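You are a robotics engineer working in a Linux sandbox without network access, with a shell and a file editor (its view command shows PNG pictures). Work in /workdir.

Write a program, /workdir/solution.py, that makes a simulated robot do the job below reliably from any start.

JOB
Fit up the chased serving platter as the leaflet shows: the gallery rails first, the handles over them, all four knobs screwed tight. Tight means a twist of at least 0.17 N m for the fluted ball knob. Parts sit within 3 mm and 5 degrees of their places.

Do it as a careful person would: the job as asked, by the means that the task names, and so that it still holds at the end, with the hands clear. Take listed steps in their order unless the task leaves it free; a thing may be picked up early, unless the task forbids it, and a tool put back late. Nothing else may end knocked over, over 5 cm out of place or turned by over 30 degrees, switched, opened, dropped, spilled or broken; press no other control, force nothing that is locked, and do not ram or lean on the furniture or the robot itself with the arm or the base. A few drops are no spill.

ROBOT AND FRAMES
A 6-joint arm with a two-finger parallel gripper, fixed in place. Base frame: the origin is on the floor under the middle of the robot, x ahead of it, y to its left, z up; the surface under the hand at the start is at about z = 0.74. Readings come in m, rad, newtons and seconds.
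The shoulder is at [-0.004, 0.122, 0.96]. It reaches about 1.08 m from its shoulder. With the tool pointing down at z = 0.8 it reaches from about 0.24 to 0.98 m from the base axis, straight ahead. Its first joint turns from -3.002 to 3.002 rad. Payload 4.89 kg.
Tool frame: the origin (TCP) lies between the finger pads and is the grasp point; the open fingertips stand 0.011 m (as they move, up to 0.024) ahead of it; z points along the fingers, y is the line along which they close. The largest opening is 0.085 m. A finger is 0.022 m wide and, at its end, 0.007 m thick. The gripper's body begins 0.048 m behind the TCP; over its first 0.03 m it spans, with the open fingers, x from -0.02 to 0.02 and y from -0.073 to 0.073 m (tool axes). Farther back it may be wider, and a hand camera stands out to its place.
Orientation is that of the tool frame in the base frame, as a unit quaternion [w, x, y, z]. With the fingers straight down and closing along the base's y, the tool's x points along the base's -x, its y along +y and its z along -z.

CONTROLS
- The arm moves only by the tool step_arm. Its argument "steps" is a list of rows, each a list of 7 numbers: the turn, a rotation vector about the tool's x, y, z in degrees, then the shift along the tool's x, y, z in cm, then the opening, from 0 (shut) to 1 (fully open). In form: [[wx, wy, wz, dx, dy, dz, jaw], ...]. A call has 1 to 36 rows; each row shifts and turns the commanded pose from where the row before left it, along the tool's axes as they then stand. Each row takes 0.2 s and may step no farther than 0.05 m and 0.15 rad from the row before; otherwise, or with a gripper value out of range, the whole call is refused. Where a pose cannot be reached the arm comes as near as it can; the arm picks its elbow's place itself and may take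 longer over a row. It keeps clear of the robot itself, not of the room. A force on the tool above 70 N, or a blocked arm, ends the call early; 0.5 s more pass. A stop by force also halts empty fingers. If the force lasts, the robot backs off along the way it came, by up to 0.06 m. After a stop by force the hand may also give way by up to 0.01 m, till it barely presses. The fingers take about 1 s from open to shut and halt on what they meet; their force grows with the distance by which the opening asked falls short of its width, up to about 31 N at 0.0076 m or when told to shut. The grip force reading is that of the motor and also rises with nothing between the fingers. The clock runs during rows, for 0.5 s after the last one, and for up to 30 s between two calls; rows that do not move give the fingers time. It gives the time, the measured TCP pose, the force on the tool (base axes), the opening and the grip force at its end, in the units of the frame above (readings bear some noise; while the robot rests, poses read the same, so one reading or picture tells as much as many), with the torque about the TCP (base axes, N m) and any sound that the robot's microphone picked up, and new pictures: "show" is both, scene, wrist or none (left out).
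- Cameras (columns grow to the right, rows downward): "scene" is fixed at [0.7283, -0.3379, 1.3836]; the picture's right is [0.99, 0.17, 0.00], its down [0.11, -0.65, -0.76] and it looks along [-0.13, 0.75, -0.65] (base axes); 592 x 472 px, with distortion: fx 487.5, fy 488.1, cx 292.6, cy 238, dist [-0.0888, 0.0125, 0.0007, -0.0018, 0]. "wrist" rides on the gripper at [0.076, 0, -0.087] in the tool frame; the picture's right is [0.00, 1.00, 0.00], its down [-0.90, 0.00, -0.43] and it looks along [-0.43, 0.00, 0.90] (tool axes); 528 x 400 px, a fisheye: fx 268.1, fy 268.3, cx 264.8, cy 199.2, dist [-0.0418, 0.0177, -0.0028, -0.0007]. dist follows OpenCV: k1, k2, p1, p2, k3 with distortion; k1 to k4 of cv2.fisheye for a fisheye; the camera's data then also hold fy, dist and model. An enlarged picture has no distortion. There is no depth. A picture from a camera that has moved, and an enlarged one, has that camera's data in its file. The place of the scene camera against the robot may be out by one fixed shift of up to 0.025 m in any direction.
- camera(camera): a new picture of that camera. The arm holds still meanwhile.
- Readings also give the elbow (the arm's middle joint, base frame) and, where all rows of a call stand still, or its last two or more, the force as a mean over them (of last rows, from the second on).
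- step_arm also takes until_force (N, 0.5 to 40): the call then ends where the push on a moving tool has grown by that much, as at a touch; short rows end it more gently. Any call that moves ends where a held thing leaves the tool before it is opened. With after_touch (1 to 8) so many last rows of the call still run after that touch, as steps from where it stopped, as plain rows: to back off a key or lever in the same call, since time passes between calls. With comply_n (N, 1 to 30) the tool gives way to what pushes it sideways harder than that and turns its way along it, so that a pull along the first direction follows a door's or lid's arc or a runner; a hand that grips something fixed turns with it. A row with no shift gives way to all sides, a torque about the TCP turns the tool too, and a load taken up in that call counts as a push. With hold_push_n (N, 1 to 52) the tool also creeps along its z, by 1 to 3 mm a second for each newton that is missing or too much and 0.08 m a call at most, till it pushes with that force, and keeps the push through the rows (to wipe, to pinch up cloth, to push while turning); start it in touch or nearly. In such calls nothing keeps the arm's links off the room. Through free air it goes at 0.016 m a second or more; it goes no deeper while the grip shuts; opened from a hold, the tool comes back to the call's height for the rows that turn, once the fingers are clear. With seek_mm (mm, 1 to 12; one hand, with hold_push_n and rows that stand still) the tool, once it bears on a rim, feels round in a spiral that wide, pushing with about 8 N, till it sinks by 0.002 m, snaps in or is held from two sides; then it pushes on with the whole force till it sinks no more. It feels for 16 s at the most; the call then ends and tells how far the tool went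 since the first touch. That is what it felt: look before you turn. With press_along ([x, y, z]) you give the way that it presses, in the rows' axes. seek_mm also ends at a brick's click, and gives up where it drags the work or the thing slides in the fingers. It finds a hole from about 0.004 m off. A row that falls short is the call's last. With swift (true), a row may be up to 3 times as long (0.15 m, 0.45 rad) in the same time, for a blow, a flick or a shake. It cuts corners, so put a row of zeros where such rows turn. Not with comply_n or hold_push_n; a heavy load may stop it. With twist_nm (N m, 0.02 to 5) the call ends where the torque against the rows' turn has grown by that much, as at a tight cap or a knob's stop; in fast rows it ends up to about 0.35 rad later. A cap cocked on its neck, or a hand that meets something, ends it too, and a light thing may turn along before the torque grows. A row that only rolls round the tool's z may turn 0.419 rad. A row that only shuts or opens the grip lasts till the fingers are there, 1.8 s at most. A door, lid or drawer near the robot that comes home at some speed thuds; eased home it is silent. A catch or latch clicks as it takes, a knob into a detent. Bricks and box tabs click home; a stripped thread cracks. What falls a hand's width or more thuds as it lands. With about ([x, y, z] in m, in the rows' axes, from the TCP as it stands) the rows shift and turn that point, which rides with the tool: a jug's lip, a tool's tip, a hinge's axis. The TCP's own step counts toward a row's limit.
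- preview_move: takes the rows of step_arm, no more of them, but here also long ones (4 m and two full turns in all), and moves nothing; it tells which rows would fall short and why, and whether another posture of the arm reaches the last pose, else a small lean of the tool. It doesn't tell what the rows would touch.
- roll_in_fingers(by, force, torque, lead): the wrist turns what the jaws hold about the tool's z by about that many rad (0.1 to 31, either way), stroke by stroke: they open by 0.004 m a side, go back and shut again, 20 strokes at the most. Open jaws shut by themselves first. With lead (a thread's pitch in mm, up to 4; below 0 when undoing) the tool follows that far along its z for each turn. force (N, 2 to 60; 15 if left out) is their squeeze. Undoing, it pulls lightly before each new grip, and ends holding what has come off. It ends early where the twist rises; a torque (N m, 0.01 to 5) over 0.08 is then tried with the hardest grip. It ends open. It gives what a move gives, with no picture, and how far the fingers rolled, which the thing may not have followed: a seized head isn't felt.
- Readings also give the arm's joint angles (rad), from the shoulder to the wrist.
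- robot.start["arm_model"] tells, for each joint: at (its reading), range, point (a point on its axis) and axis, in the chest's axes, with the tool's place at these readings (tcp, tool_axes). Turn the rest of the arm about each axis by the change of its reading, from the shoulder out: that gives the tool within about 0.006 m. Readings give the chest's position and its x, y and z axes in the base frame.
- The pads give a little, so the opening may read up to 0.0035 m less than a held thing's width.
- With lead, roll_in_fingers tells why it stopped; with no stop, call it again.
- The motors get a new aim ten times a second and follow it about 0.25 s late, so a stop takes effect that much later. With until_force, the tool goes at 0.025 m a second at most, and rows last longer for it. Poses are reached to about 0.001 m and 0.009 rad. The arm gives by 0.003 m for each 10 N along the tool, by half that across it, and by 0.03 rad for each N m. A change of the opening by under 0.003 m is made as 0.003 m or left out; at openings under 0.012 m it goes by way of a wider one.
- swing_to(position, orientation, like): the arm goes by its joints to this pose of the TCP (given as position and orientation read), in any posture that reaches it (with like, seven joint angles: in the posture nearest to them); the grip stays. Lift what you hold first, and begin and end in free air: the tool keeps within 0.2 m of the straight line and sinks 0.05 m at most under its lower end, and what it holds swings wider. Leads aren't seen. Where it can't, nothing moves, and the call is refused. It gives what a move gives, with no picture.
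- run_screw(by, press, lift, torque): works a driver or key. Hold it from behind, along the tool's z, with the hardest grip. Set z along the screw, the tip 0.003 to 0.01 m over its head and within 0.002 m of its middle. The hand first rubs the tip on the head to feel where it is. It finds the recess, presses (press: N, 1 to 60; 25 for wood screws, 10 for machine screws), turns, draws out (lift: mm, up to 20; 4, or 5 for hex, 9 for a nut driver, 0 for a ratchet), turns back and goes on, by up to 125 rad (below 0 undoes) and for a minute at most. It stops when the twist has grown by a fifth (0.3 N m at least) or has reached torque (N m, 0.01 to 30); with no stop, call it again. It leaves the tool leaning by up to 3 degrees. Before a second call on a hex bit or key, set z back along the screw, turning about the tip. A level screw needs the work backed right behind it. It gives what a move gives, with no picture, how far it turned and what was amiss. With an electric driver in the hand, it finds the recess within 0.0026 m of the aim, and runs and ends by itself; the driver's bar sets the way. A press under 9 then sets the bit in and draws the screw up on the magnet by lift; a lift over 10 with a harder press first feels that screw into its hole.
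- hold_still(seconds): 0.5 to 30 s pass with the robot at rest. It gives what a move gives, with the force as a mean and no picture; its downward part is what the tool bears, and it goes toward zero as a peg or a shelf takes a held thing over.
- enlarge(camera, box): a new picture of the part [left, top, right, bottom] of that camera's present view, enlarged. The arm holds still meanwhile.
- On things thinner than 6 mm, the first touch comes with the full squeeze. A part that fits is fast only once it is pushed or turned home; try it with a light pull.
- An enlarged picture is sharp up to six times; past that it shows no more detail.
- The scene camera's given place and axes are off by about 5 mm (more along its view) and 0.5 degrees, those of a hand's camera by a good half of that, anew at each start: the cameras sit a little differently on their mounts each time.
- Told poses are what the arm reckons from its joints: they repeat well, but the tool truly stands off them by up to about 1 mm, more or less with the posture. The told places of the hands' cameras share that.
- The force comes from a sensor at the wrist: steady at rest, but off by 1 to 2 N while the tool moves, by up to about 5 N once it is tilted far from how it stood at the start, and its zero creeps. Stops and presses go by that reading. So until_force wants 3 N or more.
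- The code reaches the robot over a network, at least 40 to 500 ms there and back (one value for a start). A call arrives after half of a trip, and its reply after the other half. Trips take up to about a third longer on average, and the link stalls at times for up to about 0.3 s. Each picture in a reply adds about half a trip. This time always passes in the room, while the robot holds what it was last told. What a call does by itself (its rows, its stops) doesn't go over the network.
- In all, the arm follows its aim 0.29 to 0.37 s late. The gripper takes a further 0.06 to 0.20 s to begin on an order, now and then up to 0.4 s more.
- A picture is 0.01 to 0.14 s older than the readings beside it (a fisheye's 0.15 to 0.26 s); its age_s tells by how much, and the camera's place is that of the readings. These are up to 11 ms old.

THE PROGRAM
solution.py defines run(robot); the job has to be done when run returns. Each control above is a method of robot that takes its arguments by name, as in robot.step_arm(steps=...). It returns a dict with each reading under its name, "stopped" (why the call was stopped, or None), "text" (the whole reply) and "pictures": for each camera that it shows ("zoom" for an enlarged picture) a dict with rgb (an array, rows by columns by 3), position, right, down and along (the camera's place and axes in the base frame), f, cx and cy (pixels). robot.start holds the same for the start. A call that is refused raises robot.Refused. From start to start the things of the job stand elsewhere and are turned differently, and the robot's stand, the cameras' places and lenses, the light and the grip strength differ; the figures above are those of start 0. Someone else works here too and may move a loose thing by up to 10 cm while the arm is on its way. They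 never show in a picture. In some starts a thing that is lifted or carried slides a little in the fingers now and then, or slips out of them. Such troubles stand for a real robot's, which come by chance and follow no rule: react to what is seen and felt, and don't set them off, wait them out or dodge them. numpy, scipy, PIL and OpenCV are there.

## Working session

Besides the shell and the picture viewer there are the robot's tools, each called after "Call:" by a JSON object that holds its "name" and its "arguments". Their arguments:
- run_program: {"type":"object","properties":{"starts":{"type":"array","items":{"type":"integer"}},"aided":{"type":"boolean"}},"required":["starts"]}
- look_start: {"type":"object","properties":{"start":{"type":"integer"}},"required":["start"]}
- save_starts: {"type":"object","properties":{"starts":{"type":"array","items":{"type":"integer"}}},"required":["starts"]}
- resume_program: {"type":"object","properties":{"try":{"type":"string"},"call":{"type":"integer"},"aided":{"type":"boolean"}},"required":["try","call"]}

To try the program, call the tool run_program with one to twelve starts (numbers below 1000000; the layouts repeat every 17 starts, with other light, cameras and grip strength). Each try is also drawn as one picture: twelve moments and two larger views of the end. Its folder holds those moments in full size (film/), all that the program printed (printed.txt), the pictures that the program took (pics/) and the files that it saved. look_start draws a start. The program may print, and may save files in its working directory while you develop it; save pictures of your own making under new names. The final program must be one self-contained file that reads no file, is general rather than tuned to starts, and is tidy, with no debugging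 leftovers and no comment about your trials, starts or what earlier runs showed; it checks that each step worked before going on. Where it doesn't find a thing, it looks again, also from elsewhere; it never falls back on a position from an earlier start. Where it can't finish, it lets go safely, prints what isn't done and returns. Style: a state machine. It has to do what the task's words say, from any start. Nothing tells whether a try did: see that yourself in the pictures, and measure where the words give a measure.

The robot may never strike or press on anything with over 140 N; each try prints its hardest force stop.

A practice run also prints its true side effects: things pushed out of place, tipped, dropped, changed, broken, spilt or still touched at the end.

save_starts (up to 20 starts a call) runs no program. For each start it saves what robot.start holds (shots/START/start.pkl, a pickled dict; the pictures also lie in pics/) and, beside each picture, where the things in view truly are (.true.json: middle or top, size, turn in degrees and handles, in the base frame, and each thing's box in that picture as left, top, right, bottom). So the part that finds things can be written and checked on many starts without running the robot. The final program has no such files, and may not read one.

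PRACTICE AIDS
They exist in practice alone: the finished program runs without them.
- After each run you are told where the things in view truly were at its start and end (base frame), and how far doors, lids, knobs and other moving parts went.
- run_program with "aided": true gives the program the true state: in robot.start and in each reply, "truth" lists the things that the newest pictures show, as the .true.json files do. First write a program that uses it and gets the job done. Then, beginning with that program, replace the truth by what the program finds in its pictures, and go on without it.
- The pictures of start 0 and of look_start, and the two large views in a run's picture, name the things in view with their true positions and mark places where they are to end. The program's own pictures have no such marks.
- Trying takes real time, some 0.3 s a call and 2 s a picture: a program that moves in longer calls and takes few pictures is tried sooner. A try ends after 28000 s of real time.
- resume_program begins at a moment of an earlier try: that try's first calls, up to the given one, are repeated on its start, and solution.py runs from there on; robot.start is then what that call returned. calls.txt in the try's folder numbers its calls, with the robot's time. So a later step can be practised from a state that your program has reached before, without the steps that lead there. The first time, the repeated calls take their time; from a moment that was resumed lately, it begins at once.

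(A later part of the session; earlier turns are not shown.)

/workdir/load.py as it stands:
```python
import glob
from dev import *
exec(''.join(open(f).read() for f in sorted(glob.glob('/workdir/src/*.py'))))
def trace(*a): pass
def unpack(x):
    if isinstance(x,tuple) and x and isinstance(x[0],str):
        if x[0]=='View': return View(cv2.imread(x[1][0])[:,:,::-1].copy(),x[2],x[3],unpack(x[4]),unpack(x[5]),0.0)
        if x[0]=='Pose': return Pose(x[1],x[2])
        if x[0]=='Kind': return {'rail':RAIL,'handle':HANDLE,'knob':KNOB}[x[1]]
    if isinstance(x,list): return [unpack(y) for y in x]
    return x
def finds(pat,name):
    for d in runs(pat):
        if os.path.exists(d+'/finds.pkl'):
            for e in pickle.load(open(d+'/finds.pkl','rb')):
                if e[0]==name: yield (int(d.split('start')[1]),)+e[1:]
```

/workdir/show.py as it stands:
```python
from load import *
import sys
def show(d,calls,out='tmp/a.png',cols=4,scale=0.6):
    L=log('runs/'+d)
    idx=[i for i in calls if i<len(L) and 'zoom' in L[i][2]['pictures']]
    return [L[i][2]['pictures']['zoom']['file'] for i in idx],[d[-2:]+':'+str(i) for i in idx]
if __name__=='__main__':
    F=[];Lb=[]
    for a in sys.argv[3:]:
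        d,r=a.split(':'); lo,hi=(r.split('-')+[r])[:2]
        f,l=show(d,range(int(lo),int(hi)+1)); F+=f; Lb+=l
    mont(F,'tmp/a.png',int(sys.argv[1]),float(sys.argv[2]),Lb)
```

```bash
cd /workdir && python3 - <<'EOF'
import pickle,numpy as np
L=pickle.load(open('/workdir/runs/018_start197/log.pkl','rb'))
for i in range(77,113):
    n,k,r=L[i]
    t=[(t['centre'],t['tilt']) for t in r.get('truth') or [] if 'rail' in t['name'] and t['centre'][0]<0.5]
    if n=='step_arm': print(i,len(k.get('steps',[])),k.get('until_force'),r['position'],r['ft_force'],r['width'],r['finger_force'],(r['stopped'] or '')[:20],t)
    elif t: print(i,n,t)
EOF
python3 show.py 4 0.55 018_start197:88-94 018_start197:106-112
```

```text
77 7 None [0.3318, 0.4216, 0.8686] [-0.1, -0.4, 0.4] 0.0299 0.0  [([0.415, 0.51, 0.759], 180)]
78 21 6 [0.332, 0.422, 0.7846] [-0.3, -0.5, 0.5] 0.0299 0.1  [([0.415, 0.51, 0.759], 180)]
79 1 None [0.332, 0.422, 0.7847] [-0.1, -0.6, 0.8] 0.018 30.0  [([0.414, 0.51, 0.759], 180)]
80 9 20 [0.3579, 0.3964, 0.7767] [-1.1, 4.7, 2.2] 0.018 29.7  [([0.423, 0.501, 0.763], 122)]
81 1 7 [0.358, 0.3963, 0.7766] [-1.0, 4.7, 2.9] 0.018 29.7 stopped in row 1: th [([0.423, 0.501, 0.763], 122)]
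82 1 7 [0.3579, 0.3963, 0.7766] [-1.1, 4.3, 3.1] 0.018 29.9 stopped in row 1: th [([0.422, 0.501, 0.763], 122)]
83 1 None [0.3575, 0.3963, 0.7771] [-1.3, 3.5, 4.7] 0.0223 0.1  [([0.414, 0.509, 0.759], 180)]
84 7 None [0.3646, 0.3893, 0.7784] [-1.2, 4.1, 4.8] 0.022 0.1  [([0.414, 0.509, 0.759], 180)]
85 1 None [0.3647, 0.3895, 0.7784] [-1.5, 4.2, 4.6] 0.0252 0.0  [([0.414, 0.509, 0.759], 180)]
86 5 None [0.3838, 0.3721, 0.7936] [-1.1, 4.3, 1.9] 0.0252 0.0  [([0.414, 0.509, 0.759], 180)]
87 4 None [0.3831, 0.3721, 0.8691] [-0.6, 4.3, 2.0] 0.0252 0.1  [([0.414, 0.509, 0.759], 180)]
88 1 None [0.3831, 0.3721, 0.869] [-0.5, 4.6, 2.0] 0.085 0.1  [([0.414, 0.509, 0.759], 180)]
89 10 None [0.3763, 0.5231, 0.9504] [-0.3, -0.5, 0.3] 0.085 0.0  [([0.414, 0.509, 0.759], 180)]
90 enlarge [([0.414, 0.509, 0.759], 180)]
91 enlarge [([0.414, 0.509, 0.759], 180)]
92 5 None [0.4495, 0.4549, 0.9506] [-0.8, -0.1, 0.0] 0.085 0.0  [([0.414, 0.509, 0.759], 180)]
93 enlarge [([0.414, 0.509, 0.759], 180)]
94 enlarge [([0.414, 0.509, 0.759], 180)]
95 7 None [0.3313, 0.4194, 0.8692] [0.3, -0.2, 0.4] 0.0299 0.1  [([0.414, 0.509, 0.759], 180)]
96 21 6 [0.3339, 0.4184, 0.7853] [-0.6, -0.5, 0.6] 0.0299 0.2  [([0.414, 0.509, 0.759], 180)]
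97 1 None [0.3339, 0.4184, 0.7854] [-0.6, -0.8, 0.7] 0.018 30.1  [([0.414, 0.509, 0.759], 180)]
98 9 20 [0.3582, 0.3953, 0.7768] [-1.9, 3.6, 6.4] 0.018 29.9  [([0.419, 0.503, 0.762], 122)]
99 1 7 [0.3584, 0.3953, 0.7768] [-1.0, 4.7, 2.9] 0.018 29.9 stopped in row 1: th [([0.419, 0.503, 0.762], 122)]
100 1 7 [0.3584, 0.3953, 0.7768] [-1.0, 4.3, 3.3] 0.018 29.9 stopped in row 1: th [([0.419, 0.503, 0.762], 122)]
101 1 None [0.3583, 0.3953, 0.7772] [-1.6, 4.9, 4.5] 0.0223 0.1  [([0.417, 0.505, 0.762], 135)]
102 7 None [0.3651, 0.3886, 0.7779] [-1.8, 5.3, 4.3] 0.022 0.0  [([0.417, 0.505, 0.762], 135)]
103 1 None [0.3658, 0.3889, 0.7776] [-1.6, 5.5, 4.2] 0.0252 0.1  [([0.417, 0.505, 0.762], 135)]
104 5 None [0.385, 0.3715, 0.7925] [-1.5, 4.8, 1.9] 0.0252 0.0  [([0.417, 0.505, 0.762], 135)]
105 4 None [0.3848, 0.3714, 0.8683] [-0.7, 4.3, 1.9] 0.0252 0.1  [([0.417, 0.505, 0.762], 135)]
106 1 None [0.3849, 0.3714, 0.8682] [-0.7, 4.4, 1.8] 0.085 0.0  [([0.417, 0.505, 0.762], 135)]
107 10 None [0.3727, 0.524, 0.9522] [-0.1, -0.4, 0.2] 0.085 0.2  [([0.417, 0.505, 0.762], 135)]
108 enlarge [([0.417, 0.505, 0.762], 135)]
109 enlarge [([0.417, 0.505, 0.762], 135)]
110 5 None [0.4474, 0.4572, 0.9523] [-0.1, 0.4, 0.4] 0.085 0.0  [([0.417, 0.505, 0.762], 135)]
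111 enlarge [([0.417, 0.505, 0.762], 135)]
112 enlarge [([0.417, 0.505, 0.762], 135)]
```

View /workdir/tmp/a.png

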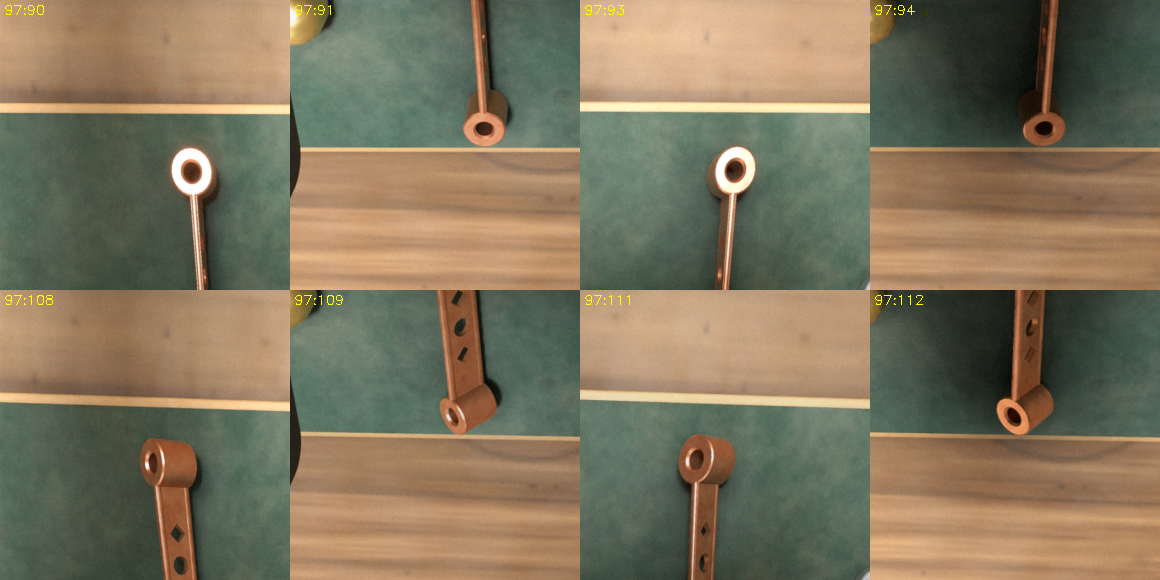

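```bash
cd /workdir && ls && wc -l src/* && cat src/60_plan.py
```

```text
build.py
dev.py
exp1.py
exp2.py
exp3.py
head0.py
head1.py
head2.py
load.py
mont.py
pics
rec.py
replay.py
runs
shots
show.py
sm.sh
sm2.sh
solution.py
src
start0
t1.py
t10.py
t11.py
t12.py
t13.py
t14.py
t15.py
t16.py
t17.py
t18.py
t19.py
t2.py
t20.py
t21.py
t22.py
t23.py
t24.py
t25.py
t26.py
t27.py
t28.py
t29.py
t3.py
t30.py
t31.py
t32.py
t33.py
t34.py
t4.py
t5.py
t6.py
t7.py
t8.py
t9.py
tail_survey.py
tmp
tr.sh
vis0.py
  202 src/10_base.py
  272 src/30_fine.py
   87 src/35_knob.py
  104 src/36_coarse.py
  236 src/40_robot.py
  150 src/50_inspect.py
  127 src/60_plan.py
  448 src/70_job.py
 1626 total


# ---------------------------------------------------------------- planning grips and resting places

LAST_RESORT = 0.012             # the cost of a grip that is only good for getting a part out of a tight place


@dataclass
class Grip:
    tool: Pose
    opening: float
    square: bool                # whether the part then lies in the fingers as it has to for fitting


def drawn_back(tool):
    """The pose from which the fingers go in to a part, and to which they come out."""
    return tool.nudged([0, 0, -0.045, 0, 0, 0])


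def knob_grips(knob):
    """Poses of the tool that take a knob, each with its cost. One that lies is best taken with its top toward the camera."""
    if knob.tilt < 0.6:
        grips = [(Pose(knob.pose.p + KNOB.hold[1] * UP, tool_axes(yaw)), 0.0) for yaw in np.arange(24) * np.pi / 12]
    else:
        grips = []
        for skew in np.arange(-10, 11) * 0.3:
            tool = Pose(knob.features[0], tool_axes(bearing(-knob.pose.R[:, 2]) + skew, 0.2)).nudged([0, 0, -0.0135, 0, 0, 0])
            awry = abs(skew) * np.sin(max(knob.tilt, np.pi / 2))
            grips.append((tool, 0.01 * awry if awry < 0.31 else LAST_RESORT + 0.001 * awry))
    return grips + [(tool.nudged([aside, 0, 0, 0, 0, 0]), cost + LAST_RESORT) for tool, cost in grips for aside in (-0.005, 0.005)]


def bar_grips(bar):
    """Poses of the tool that take a rail or a handle, each with its cost. A lying handle is taken ready to be stood up."""
    kind = bar.kind
    if not bar.lying:
        stance = bar.pose if bar.tilt < np.pi / 2 else bar.pose.nudged([0, 0, kind.top, np.pi, 0, 0])
        return [(stance.nudged([0, 0, 0, 0, 0, yaw]) * Pose(np.array([kind.hold[0], 0, kind.hold[1]]), tool_axes(0)), 0.0)
                for yaw in (0, np.pi)]
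    if kind is RAIL:
        past, holds = 0.0055, [([x, 0, RAIL.top / 2], 0.0, LAST_RESORT * (x != 0)) for x in (0, -0.05, 0.05)]
    else:
        past, holds = 0.0027, [(CROWN, 0.17, 0.0), (CROWN, -0.3, LAST_RESORT)]
    grips = []
    for (hold, lean, cost), end in product(holds, (1, -1)):
        way = -UP * np.cos(lean) - unit(bar.pose.R[:, 2] * [1, 1, 0]) * np.sin(lean)
        grips.append((Pose(bar.pose.at(hold) + (past - FINGERTIP) * way, frame(end * bar.pose.R[:, 0], way)), cost))
    return grips


def plan_grip(bench, part, obstacles):
    """The grip that takes the part with the most room, the least lean and the least roll."""
    on_felt = part.points()[:, 2].min() > bench.board.p[2] - 0.004
    if not on_felt:
        obstacles = np.vstack([obstacles] + [bench.board.at(line) for inset in (0, 0.02, 0.04)
                                             for line in rectangle(BOARD_SIZE - inset, 0.008)])
    options, openings = [], (part.kind.opening, part.kind.width + 0.009)
    if part.lying:
        openings = [0.008 + (RAIL.top if part.kind is RAIL else HANDLE.width)]
    for (wanted, cost), opening in product(knob_grips(part) if part.kind is KNOB else bar_grips(part), openings):
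        tool = bench.leaned(wanted, wanted.at([0, 0, 0.012]), opening)
        if tool:
            lean, clear = angle_between(tool.R[:, 2], wanted.R[:, 2]), clearance(tool, opening, obstacles)
            merit = min(clear, 0.008) - 3 * LAST_RESORT * (clear < 0.0007) + 0.1 * opening - 0.02 * lean - cost
            square = lean < 1e-3 and not cost and part.tilt < 0.6 and (on_felt or part.kind is not KNOB)
            options.append((merit - 0.0003 * abs(bench.arm.roll_of(tool)), Grip(tool, opening, square)))
    if not options:
        raise Trouble(f"a {part.kind.name} is out of reach")
    return max(options, key=lambda option: option[0])[1]


def plan_roll(bench, rail, obstacles, room):
    """Poses of the tool that pinch a rail by the top of an eye and roll it past its tipping point, or None.

    A rail on its side is rolled toward its foot, one that is upside down either way. It has to stay flat on the felt.
    """
    along, _, top = rail.pose.R.T
    eyes, side, half = rail.features - RAIL.top / 2 * top, unit(np.cross(UP, along)), RAIL.top / 2
    options = []
    for way in (side, -side):
        ends = bench.board.local(np.vstack([eyes, eyes + 2 * half * way]) - half * UP)
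        if way @ top > 0.5 or np.any(np.abs(ends) > [*BOARD_SIZE / 2 - room, 0.005]):
            continue
        for eye, facing in product(eyes, (along, -along)):
            pinch = Pose(eye + (half - 0.0055 + FINGERTIP) * UP, frame(facing, -UP))
            tools = [pinch.swung(angle * np.cross(UP, way), eye + half * (way - UP)) for angle in np.linspace(0, 1.02, 9)]
            if all(bench.allows(tool, RAIL.top) for tool in [drawn_back(tools[-1]), *tools]):
                clear = min(clearance(tool, RAIL.top, obstacles) for tool in tools)
                options += [(min(clear, 0.02) - 0.001 * abs(bench.arm.roll_of(pinch)), tools)] * (clear > room)
    return max(options, key=lambda option: option[0])[1] if options else None


def free_spots(bench, points, obstacles):
    """Poses at which a thing with these points lies clear on the felt; the roomiest and nearest come first."""
    spots = np.array(list(product(np.linspace(-0.12, 0.12, 13), np.linspace(-0.36, 0.36, 49), [0])))
    ground = cKDTree(bench.board.local(obstacles)[:, :2])
    far = np.linalg.norm(bench.board.at(spots) - bench.arm.pose.p, axis=1)
    found = []
    for yaw in np.arange(-18, 18) * np.pi / 18:
        spread = (spots[:, None] + points[::3] @ turn(yaw * UP).T)[..., :2]
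        rooms = np.minimum(3 * (BOARD_SIZE / 2 - np.abs(spread)).min((1, 2)), ground.query(spread)[0].min(1) - 0.01)
        merits = np.minimum(rooms, 0.05) - 0.02 * far - 0.002 * abs(yaw)
        found += [(merits[k], spots[k], yaw) for k in np.nonzero(rooms > 0.005)[0]]
    return (bench.board * Pose(spot, turn(yaw * UP)) for _, spot, yaw in sorted(found, key=lambda entry: -entry[0]))


def plan_rest(bench, kind, held, obstacles):
    """A pose of the tool that sets the held part down on free felt, as upright as the hand can turn it, or None.

    A rail is laid flat on whichever side is down. If that is not its foot, there has to be room to roll it over.
    """
    arm, up = bench.arm, held.R[:, 2]
    if kind is RAIL:
        up = min([*held.R.T[1:], *-held.R.T[1:]], key=lambda axis: axis[2])
    way = unit(up * [1, 1, 0] + 1e-9)
    tilt = min(angle_between(up, -UP), 0.35 if way[0] < -0.4 else 1.22 if kind is HANDLE else 1.08)
    level = Pose(np.zeros(3), tool_axes(0) @ turn(tilt * np.cross(-UP, way)).T)
    points = Part(kind, level * held).points()
    level = level.shifted(-np.append(points[:, :2].mean(0), points[:, 2].min()))
    for spot in free_spots(bench, points + level.p, obstacles):
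        tool, over = spot * level, Pose(spot.p + 0.2 * UP, tool_axes(bench.yaw))
        part = Part(kind, tool * held)
        if (arm.reaches(over) and arm.reaches(drawn_back(tool)) and bench.allows(tool, kind.opening)
                and clearance(tool, kind.opening, obstacles) > 0.008
                and (not part.needs_rolling or plan_roll(bench, part, obstacles, 0.008))):
            return tool
    return None
```

```bash
cd /workdir && cat src/70_job.py
```

```text
# ---------------------------------------------------------------- the job

TIGHT = 0.25                    # N m with which the knobs are pulled up
PITCH = 0.00125                 # how far a knob travels in one turn
KNOB_HEADROOM = 0.03            # at this height over the felt a knob passes over the loose ones
PATIENCE = 14                   # how often a state may be entered for one seat


class State(Enum):
    BEGIN = auto()
    SURVEY = auto()
    INSPECT = auto()
    CHOOSE = auto()
    LOCATE = auto()
    ROLL_OVER = auto()
    GRASP = auto()
    PUT_DOWN = auto()
    ALIGN = auto()
    SLIP_ON = auto()
    START_THREAD = auto()
    SCREW = auto()
    UNSCREW = auto()
    RECOVER = auto()
    FINISH = auto()


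class Job:
    """The state machine. Each state is the method of its name, and gives the next state."""

    def __init__(self, robot):
        self.robot, self.arm = robot, Arm(robot)
        self.bench = self.inspector = self.platter = None
        self.seats = ([Seat(RAIL, (0, 1)), Seat(RAIL, (2, 3)), Seat(HANDLE, (1, 2)), Seat(HANDLE, (3, 0))]
                      + [Seat(KNOB, (k,)) for k in range(4)])
        self.loose = []         # (score, part) of what the last survey showed and has not been taken up yet
        self.bumps = []         # places at which the fingertips may have met something unseen
        self.seat = None        # the seat in work
        self.part = None        # the part for it
        self.found = False      # whether that part has been seen from close by
        self.origin = None      # the pose of the tool in which it was taken
        self.held = None        # that part's pose in the tool's axes, while it is in the fingers
        self.taken = None       # how it showed there just after the fingers had shut
        self.tight = False      # whether the knob on the seat in work has taken the full twist
        self.stale = True       # whether things may have moved since the last survey
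        self.trouble = None
        self.visits = Counter()

    def run(self):
        state = State.BEGIN
        while state is not State.FINISH and self.visits[state] < PATIENCE:
            self.visits[state] += 1
            trace("==", state.name, self.arm.reading["clock"], len(self.robot.log))  #dbg
            if self.arm.reading["clock"] > LIMIT: break  #dbg
            try:
                state = getattr(self, state.name.lower())()
            except (Trouble, self.robot.Refused) as trouble:
                trace("TROUBLE", trouble, self.arm.pose.p)  #dbg
                self.trouble, state = trouble, State.RECOVER
        self.finish()

    # ------------------------------------------------------------ helpers

    @property
    def hang(self):
        """How far the fingers, or what they hold, reach below the TCP."""
        return max(FINGERTIP, np.linalg.norm(self.held.p[1:])) if self.held else FINGERTIP

    def holding(self):
        return self.held is not None and self.arm.reading["width"] > 0.5 * self.part.kind.width

    def tops(self):
        """For each stud, the kind of the uppermost part that is fitted on it."""
        tops = dict.fromkeys(range(4))
        tops.update({k: seat.kind for seat in self.seats if seat.filled for k in seat.studs})
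        return tops

    def fitted(self):
        return [seat.part(self.platter) for seat in self.seats if seat.filled]

    def obstacles(self):
        """Points on all that is known to stand about, but for the part in work."""
        x, y = np.meshgrid(*(np.linspace(-size / 2, size / 2, 20) for size in PLATE_SIZE))
        plate = np.vstack([np.column_stack([x.ravel(), y.ravel(), 0 * x.ravel()]), *rectangle(PLATE_SIZE, 0.004)])
        points = [self.platter.at(plate - STUD_HEIGHT * UP)]
        points += [self.platter.at(stroke(tip, tip - STUD_HEIGHT * UP, 5)) for tip in STUDS]
        points += [part.points() for part in self.fitted() + [part for score, part in self.loose if score > 0.5]]
        return np.vstack(points + self.bumps)

    def overhang(self, seat):
        """How far the platter's feet under a seat stand out over the board's edge."""
        feet = self.bench.board.local(self.platter.at(STUDS[list(seat.studs)]))[:, :2]
        return (np.abs(feet) - BOARD_SIZE / 2).max()

    def tool_at_seat(self):
        """The pose of the tool with the held part on its seat, the way round that is easiest for the arm."""
        seat = self.seat.part(self.platter).pose
        yaws = np.arange(24) * np.pi / 12 if self.seat.kind is KNOB else (0, np.pi)
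        tools = [seat.nudged([0, 0, 0, 0, 0, yaw]) * self.held.inverse() for yaw in yaws]
        return min(tools, key=lambda tool: abs(self.arm.roll_of(tool)))

    def carry(self, goal):
        """Take the held part to above the goal. A knob would roll away if it fell, so it sets out slowly and low."""
        arm, level = self.arm, self.bench.board.p[2] + KNOB_HEADROOM
        if self.part.kind is KNOB and arm.aim.p[2] < level + self.hang:
            tall = self.obstacles()
            tall = tall[tall[:, 2] > level - 0.003]
            start, end = (Pose(np.append(tool.p[:2], level + self.hang), arm.aim.R) for tool in (arm.aim, goal))
            way = list(takewhile(lambda tool: self.bench.allows(tool) and clearance(tool, KNOB.width, tall) > 0.02,
                                 [start, *arm.path(start, end, 0.01)]))
            trace("low carry", len(way))  #dbg
            if way:
                arm.drive([way[0], way[-1]], 0.01, until_force=8)
        self.bench.travel(goal, self.hang, bulky=self.part.kind is not KNOB)

    def depth(self):
        """How far the held part's foot is below the studs' tips."""
        return -self.platter.local(self.arm.pose.at(self.held.p))[2]

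    def back_off(self):
        """Draw the held part up off the studs, to try again."""
        if self.arm.feel(self.arm.aim.shifted((self.depth() + 0.01) * self.platter.R[:, 2]), 8):
            self.let_go()
            raise Trouble(f"the {self.seat.kind.name} does not come off the studs")
        self.stale = self.seat.kind is KNOB or self.visits[State.ALIGN] % 2 == 0
        return State.PUT_DOWN if self.stale else State.ALIGN

    def feel_for_stud(self, free):
        """Lower the held knob bit by bit. Its countersink pushes it toward the stud, so go with any sideways push."""
        axis = self.platter.R[:, 2]
        step, drift = -0.004 * axis, 0 * axis
        for _ in range(16):
            push = self.arm.nudge(step) - free
            borne = push @ axis
            across = push - borne * axis
            trace("  feel", 1e3 * self.depth(), push @ self.arm.pose.R)  #dbg
            if not self.holding():
                raise Trouble("the knob slipped")
            if borne > 1 and np.linalg.norm(across) > 0.3 + 0.08 * borne and unit(across) @ drift > -0.3:
                drift = unit(across)
                step = 0.001 * drift
            elif borne < 3.5 and self.depth() < 0.006:
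                step = -0.001 * axis
            else:
                return

    def let_go(self, by=0.012):
        """Open the fingers a little and draw them off along their length, as far as the arm can."""
        self.held = None
        self.arm.grip(min(MAX_OPENING, self.arm.reading["width"] + by))
        self.arm.drive([self.arm.aim.nudged([0, 0, -0.03, 0, 0, 0])] * 2, 0.01)

    def leave(self, play):
        """Leave the held part on the felt. A leaning hand slides away level, so that the part can settle."""
        arm = self.arm
        self.part, self.held = Part(self.part.kind, arm.pose * self.held), None
        arm.grip(arm.reading["width"] + play)
        arm.move(arm.aim.shifted(0.001 * UP - 0.012 * arm.aim.R[:, 2] * [1, 1, 0]), step=0.002)
        self.let_go(0.003)
        return State.SURVEY if self.stale else State.LOCATE

    def clear_view(self):
        """Lift the empty hand and open it wide, so that the camera sees between the fingers."""
        self.arm.move(self.bench.above(self.arm.aim))
        self.arm.grip(MAX_OPENING)

    def reach_round_knob(self, offset):
        """Bring the open fingers down round the knob that sits on the seat in work, offset from its place."""
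        self.part = self.seat.part(self.platter.shifted(self.platter.R @ offset))
        self.held = Pose(np.array([0, 0, KNOB.hold[1]]), tool_axes(0))
        tool = self.tool_at_seat().shifted(offset[2] * self.platter.R[:, 2])
        self.held, self.arm.opening = None, KNOB.width + 0.011
        self.bench.travel(tool)
        if self.arm.touch(tool, 5):
            raise Trouble("the fingers do not get round the knob")

    # ------------------------------------------------------------ states

    def begin(self):
        """Find the board, and come in over it at the height at which the hand starts."""
        reading = self.robot.start if self.visits[State.BEGIN] == 1 else self.robot.camera(camera="scene")
        board = find_board(reading["pictures"]["scene"])
        if board is None:
            return State.BEGIN
        self.bench = Bench(self.arm, board)
        self.inspector = Inspector(self.robot, self.arm, self.bench)
        self.arm.move(Pose(board.at([-0.1, 0, self.arm.pose.p[2] - board.p[2]]), self.arm.pose.R))
        return State.SURVEY

    def survey(self):
        """Find the platter and the loose parts, roughly."""
        self.clear_view()
        platter, self.loose = self.inspector.survey()
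        trace([(p.kind.name[0], round(s, 2), p.pose.p[:2].round(3).tolist()) for s, p in self.loose])  #dbg
        if platter is None:
            return State.SURVEY
        flipped = self.platter and platter.R[:, 0] @ self.platter.R[:, 0] < 0
        self.platter = platter.nudged([0, 0, 0, 0, 0, np.pi if flipped else 0])
        self.stale = False
        return State.INSPECT

    def inspect(self):
        """Measure the platter, and see whether the seat in work holds its part as it should."""
        seat, tops = self.seat, self.tops()
        if seat and seat.kind is KNOB:
            del tops[seat.studs[0]]
        elif seat:
            tops.update(dict.fromkeys(seat.studs, seat.kind))
        self.clear_view()
        platter = self.inspector.platter(self.platter, tops, (-0.7, 0.0, 0.7)[self.visits[State.INSPECT] % 3])
        if platter is None:
            return State.SURVEY
        self.platter = platter
        self.bench.make_room(platter.at(np.vstack(rectangle(PLATE_SIZE, 1))))
        offsets = seat and self.inspector.on_seat(seat, platter)
        if offsets is None or np.abs(offsets[:, :2]).max() > 0.0025:
            return State.SURVEY if self.stale else State.CHOOSE
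        home = np.abs(offsets[:, 2]).max() < (0.0035 if seat.kind is KNOB else 0.0025)
        if seat.kind is KNOB and not (home and self.tight):
            self.reach_round_knob(offsets[0] * UP)
            return State.UNSCREW if self.tight else State.SCREW
        if not home:
            return State.SURVEY if self.stale else State.CHOOSE
        seat.filled, self.seat, self.tight, self.stale = True, None, False, False
        self.bumps.clear()
        self.visits.clear()
        return State.CHOOSE

    def choose(self):
        """Take the next empty seat in the leaflet's order, and the likeliest part for it.

        Of like seats, the one that is best borne by the board comes first, so that the platter does not tip.
        Of like parts, one that has fallen over comes last, when there is more room to stand it up.
        """
        empty = [seat for seat in self.seats if not seat.filled]
        if not empty:
            return State.FINISH
        self.seat = self.seat or min((seat for seat in empty if seat.kind is empty[0].kind), key=self.overhang)
        self.loose = [(score, part) for score, part in self.loose
                      if not any(other.kind is part.kind and np.linalg.norm((other.pose.p - part.pose.p)[:2]) < 0.025
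                                 for other in self.fitted())]
        ranks = [(score > 0.55 and not part.lying, score, k) for k, (score, part) in enumerate(self.loose)
                 if part.kind is self.seat.kind]
        if not ranks:
            return State.SURVEY
        self.part, self.found = self.loose.pop(max(ranks)[-1])[1], False
        return State.LOCATE

    def locate(self):
        """Measure the part from close by."""
        self.clear_view()
        self.part = self.inspector.part(self.part)
        if self.part is None:
            return State.SURVEY if self.found else State.CHOOSE
        self.found = True
        self.loose = [(score, part) for score, part in self.loose if not self.part.covers(part)]
        self.bench.make_room(self.part.points())
        return State.ROLL_OVER if self.part.needs_rolling else State.GRASP

    def roll_over(self):
        """Roll a rail that is not on its foot by a quarter turn. Without room for that, it is first taken elsewhere."""
        arm, tools = self.arm, plan_roll(self.bench, self.part, self.obstacles(), 0.002)
        if tools is None:
            return State.GRASP
        arm.opening = RAIL.top + 0.012
        self.bench.travel(tools[0])
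        if arm.touch(tools[0], 6) or arm.grip(0.0) < RAIL.top - 0.005:
            self.let_go()
            raise Trouble("the fingers missed the rail's eye")
        held = arm.pose.inverse() * self.part.pose
        trace("pinch", round(self.part.tilt, 1), arm.reading["width"], arm.reading["ft_force"], 1e3 * (arm.pose.p - tools[0].p))  #dbg
        arm.drive([tool.shifted(0.001 * UP) for tool in tools], 0.01, until_force=20)
        trace("rolled", arm.reading["stopped"], arm.reading["width"], arm.reading["ft_force"], 1e3 * (arm.pose.p - tools[-1].p))  #dbg
        arm.touch(arm.aim.shifted(-0.0035 * UP), 7)
        trace("down", bool(arm.reading["stopped"]), 1e3 * (arm.pose.p - tools[-1].p), arm.reading["ft_force"])  #dbg
        self.held = held
        return self.leave(0.004)

    def grasp(self):
        """Take the part and lift it."""
        arm, part = self.arm, self.part
        grip = plan_grip(self.bench, part, self.obstacles())
        arm.opening = grip.opening
        self.bench.travel(grip.tool)
        moved = np.zeros(3) if part.lying else self.inspector.glimpse(part, 0.008)
        if moved is None or np.linalg.norm(moved) > 0.0025:
            return State.LOCATE
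        arm.move(drawn_back(grip.tool))
        if arm.touch(grip.tool, 6):
            trace("touched on the way down", 1e3 * grip.tool.local(arm.pose.p), arm.reading["ft_force"])  #dbg
            if grip.tool.local(arm.pose.p)[2] < -0.009:
                self.bumps += [arm.pose.at([0, side * (grip.opening / 2 + 0.004), FINGERTIP]) for side in (-1, 1)]
                self.let_go(0.0)
                return State.SURVEY
            arm.move(arm.aim.nudged([0, 0, -0.0015, 0, 0, 0]))
        self.origin, held = arm.pose, arm.pose.inverse() * part.pose
        arm.grip(0.0)
        trace("grip", arm.reading["width"], arm.reading["finger_force"], arm.reading["ft_force"], held.p * 1e3, grip.square, round(np.degrees(angle_between(grip.tool.R[:, 2], -UP))))  #dbg
        self.held = held.shifted([0, -held.p[1] if grip.square else 0, 0])
        if not self.holding():
            raise Trouble(f"the fingers missed the {part.kind.name}")
        self.taken = self.inspector.glimpse(Part(part.kind, arm.pose * self.held), 0.006) if grip.square else None
        if arm.feel(arm.aim.shifted(0.02 * UP), np.clip(10 + arm.reading["ft_force"][2], 10, 40)):
            self.let_go()
            raise Trouble(f"the {part.kind.name} does not come up")
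        return State.PUT_DOWN if self.taken is None else State.ALIGN

    def put_down(self):
        """Set the held part down on the felt, turned toward upright, to take it up anew. Without room, put it back."""
        arm, kind = self.arm, self.part.kind
        tool = plan_rest(self.bench, kind, self.held, self.obstacles()) or self.origin
        trace("rest", 1e3 * self.bench.board.local(tool.p), tool.R[:, 2], arm.roll_of(tool))  #dbg
        self.carry(Pose(tool.p, turn(-swing_of(tool.R[:, 2])) @ tool.R))
        self.bench.travel(tool, self.hang)
        arm.touch(tool.shifted(-0.004 * UP), 4)
        trace("down", bool(arm.reading["stopped"]), 1e3 * (arm.pose.p - tool.p), arm.reading["ft_force"])  #dbg
        return self.leave(0.018 if kind is HANDLE else 0.006)

    def align(self):
        """Carry the part over its seat, measure both again, and bring it down to just over the studs."""
        arm, kind = self.arm, self.seat.kind
        tool = self.tool_at_seat()
        near = max(self.seat.studs, key=lambda k: tool.local(self.platter.at(STUDS[k]))[0])
        inward = 0.035 * np.sign(tool.local(self.platter.p)[1])
        studs, asides, spread = {RAIL: ([near, 3 - near], [(0, inward, 0)], BARELY),
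                                 HANDLE: (self.seat.studs, [(-0.05, inward, 0)], BARELY),
                                 KNOB: ([near], [(0, -0.05, 0), (0, 0.05, 0)], UNTURNED)}[kind]
        seen = []
        for aside in asides:
            self.carry(Pose(tool.at(aside), tool.R))
            seen += self.inspector.studs_from_here(self.platter, {k: self.tops()[k] for k in studs})
        platter, _, kept = fit_pose(self.platter, STUDS, seen, spread)
        trace("check", len(kept), [s and round(s.score, 2) for _, s in seen], 1e3 * (platter.p - self.platter.p), np.degrees(rotvec_of(self.platter.R.T @ platter.R)))  #dbg
        self.stale = not kept or not platter.near(self.platter, 0.004, 0.02)
        shows = self.inspector.glimpse(Part(kind, arm.pose * self.held), 0.008)
        if self.stale or shows is None or np.linalg.norm(shows - self.taken) > 0.001:
            return State.PUT_DOWN
        correction = shows * [1, 0, 0]
        self.platter, self.held, self.taken = platter, self.held.shifted(correction), shows - correction
        entry = self.tool_at_seat().shifted((0.005 - kind.seat) * platter.R[:, 2])
        arm.move(self.bench.above(entry, self.hang))
        if arm.touch(entry, 6):
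            raise Trouble("something is in the way over the studs")
        arm.settle(entry)
        trace("entry", 1e3 * (arm.pose.p - entry.p), np.degrees(rotvec_of(entry.R.T @ arm.pose.R)), arm.reading["ft_force"])  #dbg
        return State.START_THREAD if kind is KNOB else State.SLIP_ON

    def slip_on(self):
        """Lower a rail or a handle over its two studs."""
        arm, full = self.arm, -self.seat.kind.seat
        for _ in range(5):
            arm.feel(arm.aim.shifted((self.depth() - full) * self.platter.R[:, 2]), 7, step=0.002)
            trace("slip", bool(arm.reading["stopped"]), 1e3 * (full - self.depth()), arm.reading["ft_force"], arm.reading["moment"])  #dbg
            if not self.holding():
                raise Trouble(f"the {self.seat.kind.name} slipped")
            if self.depth() > full - 0.003:
                break
        if self.depth() < 0.6 * full:
            return self.back_off()
        self.let_go()
        self.stale = True
        return State.INSPECT

    def start_thread(self):
        """Set the knob on its stud and give it a first turn. It is let go only if it then holds against a light pull."""
        arm, axis, entry = self.arm, self.platter.R[:, 2], self.arm.aim
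        for x, y in ((0, 0), (1, 0), (-1, 0), (0, 1), (0, -1)):
            arm.settle(entry.nudged([0.0025 * x, 0.0025 * y, 0, 0, 0, 0]))
            free = arm.nudge(0 * axis)
            self.feel_for_stud(free)
            trace("knob on", (x, y), 1e3 * self.depth(), 1e3 * entry.local(arm.pose.p)[:2], 1e3 * self.held.p[:2], 1e3 * self.taken[:2])  #dbg
            if self.depth() > 0.002:
                arm.drive([arm.aim.swung(-2.0 * axis, arm.aim.at(self.held.p)).shifted(-PITCH / 3 * axis)], 1.0, twist_nm=0.15)
                trace("first turn", 1e3 * self.depth(), arm.reading["stopped"], arm.reading["ft_force"], arm.reading["moment"])  #dbg
            while self.depth() > -0.001:
                pull = (free - arm.nudge(0.001 * axis)) @ axis
                trace("  pull", pull, 1e3 * self.depth())  #dbg
                if pull > 1.4:
                    arm.nudge(-0.001 * axis)
                    self.part = Part(KNOB, arm.pose * self.held)
                    return State.SCREW
            arm.move(arm.aim.shifted(0.004 * axis))
        return self.back_off()

    def screw(self):
        """Turn the knob till it is tight."""
        arm, axis = self.arm, self.platter.R[:, 2]
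        self.held, self.stale = None, True
        start, rolled, why = arm.aim, 0.0, ""
        way = self.platter.local(self.part.pose.p)[2] - KNOB.seat
        while not why and rolled < 10 * 2 * np.pi:
            arm.settle(start.shifted(-axis * min(rolled / (2 * np.pi) * PITCH, way - 0.002)))
            more, why = arm.roll(by=7.0, force=15, torque=TIGHT, lead=1000 * PITCH)
            rolled += more
            trace("roll", round(rolled, 1), arm.reading["strokes"], 1e3 * start.local(arm.pose.p), round(np.degrees(angle_between(arm.pose.R[:, 2], -axis)), 1), round(arm.roll_of(arm.pose), 2), why)  #dbg
        slipped_at = re.search(r"at about ([\d.]+) N m", why)
        self.tight = float(slipped_at[1]) > 0.85 * TIGHT if slipped_at else "rose to the torque" in why
        self.let_go(0.003)
        return State.INSPECT

    def unscrew(self):
        """Take off a knob that has gone tight too high up."""
        arm, self.tight = self.arm, False
        for _ in range(4):
            more, why = arm.roll(by=-14.0, force=15, torque=2 * TIGHT, lead=-1000 * PITCH)
            trace("undo", more, why, arm.reading["width"], arm.reading["finger_force"])  #dbg
            if arm.reading["width"] < KNOB.width + 0.002:
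                arm.grip(0.0)
                self.held = Pose(np.array([0, 0, KNOB.hold[1]]), tool_axes(0))
                self.back_off()
                return State.PUT_DOWN
        raise Trouble("a knob is stuck on its stud")

    def recover(self):
        """After a stop, a slip or a miss: get clear, and start again from what is there."""
        self.stale = True
        self.arm.drive([self.arm.aim], 1.0)
        if self.holding():
            return State.PUT_DOWN
        self.let_go()
        return State.SURVEY

    def finish(self):
        """Put down what is still held, take the hand away and tell what is not done."""
        for step in (self.free_hand, self.withdraw):
            try:
                step()
            except (Trouble, self.robot.Refused) as trouble:
                self.trouble = trouble
        undone = Counter(seat.kind.name for seat in self.seats if not seat.filled)
        if undone:
            print("Not fitted:", ", ".join(f"{count} x {name}" for name, count in undone.items()))
            print("Last trouble:", self.trouble or "something was not found, or did not go on")
        else:
            print("The platter is fitted up.")

    def free_hand(self):
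        if self.holding():
            self.put_down()

    def withdraw(self):
        if self.bench:
            self.bench.travel(Pose(self.bench.board.at([-0.1, 0, 0.25]), tool_axes(self.bench.yaw)), self.hang)


def run(robot):
    Job(robot).run()
```

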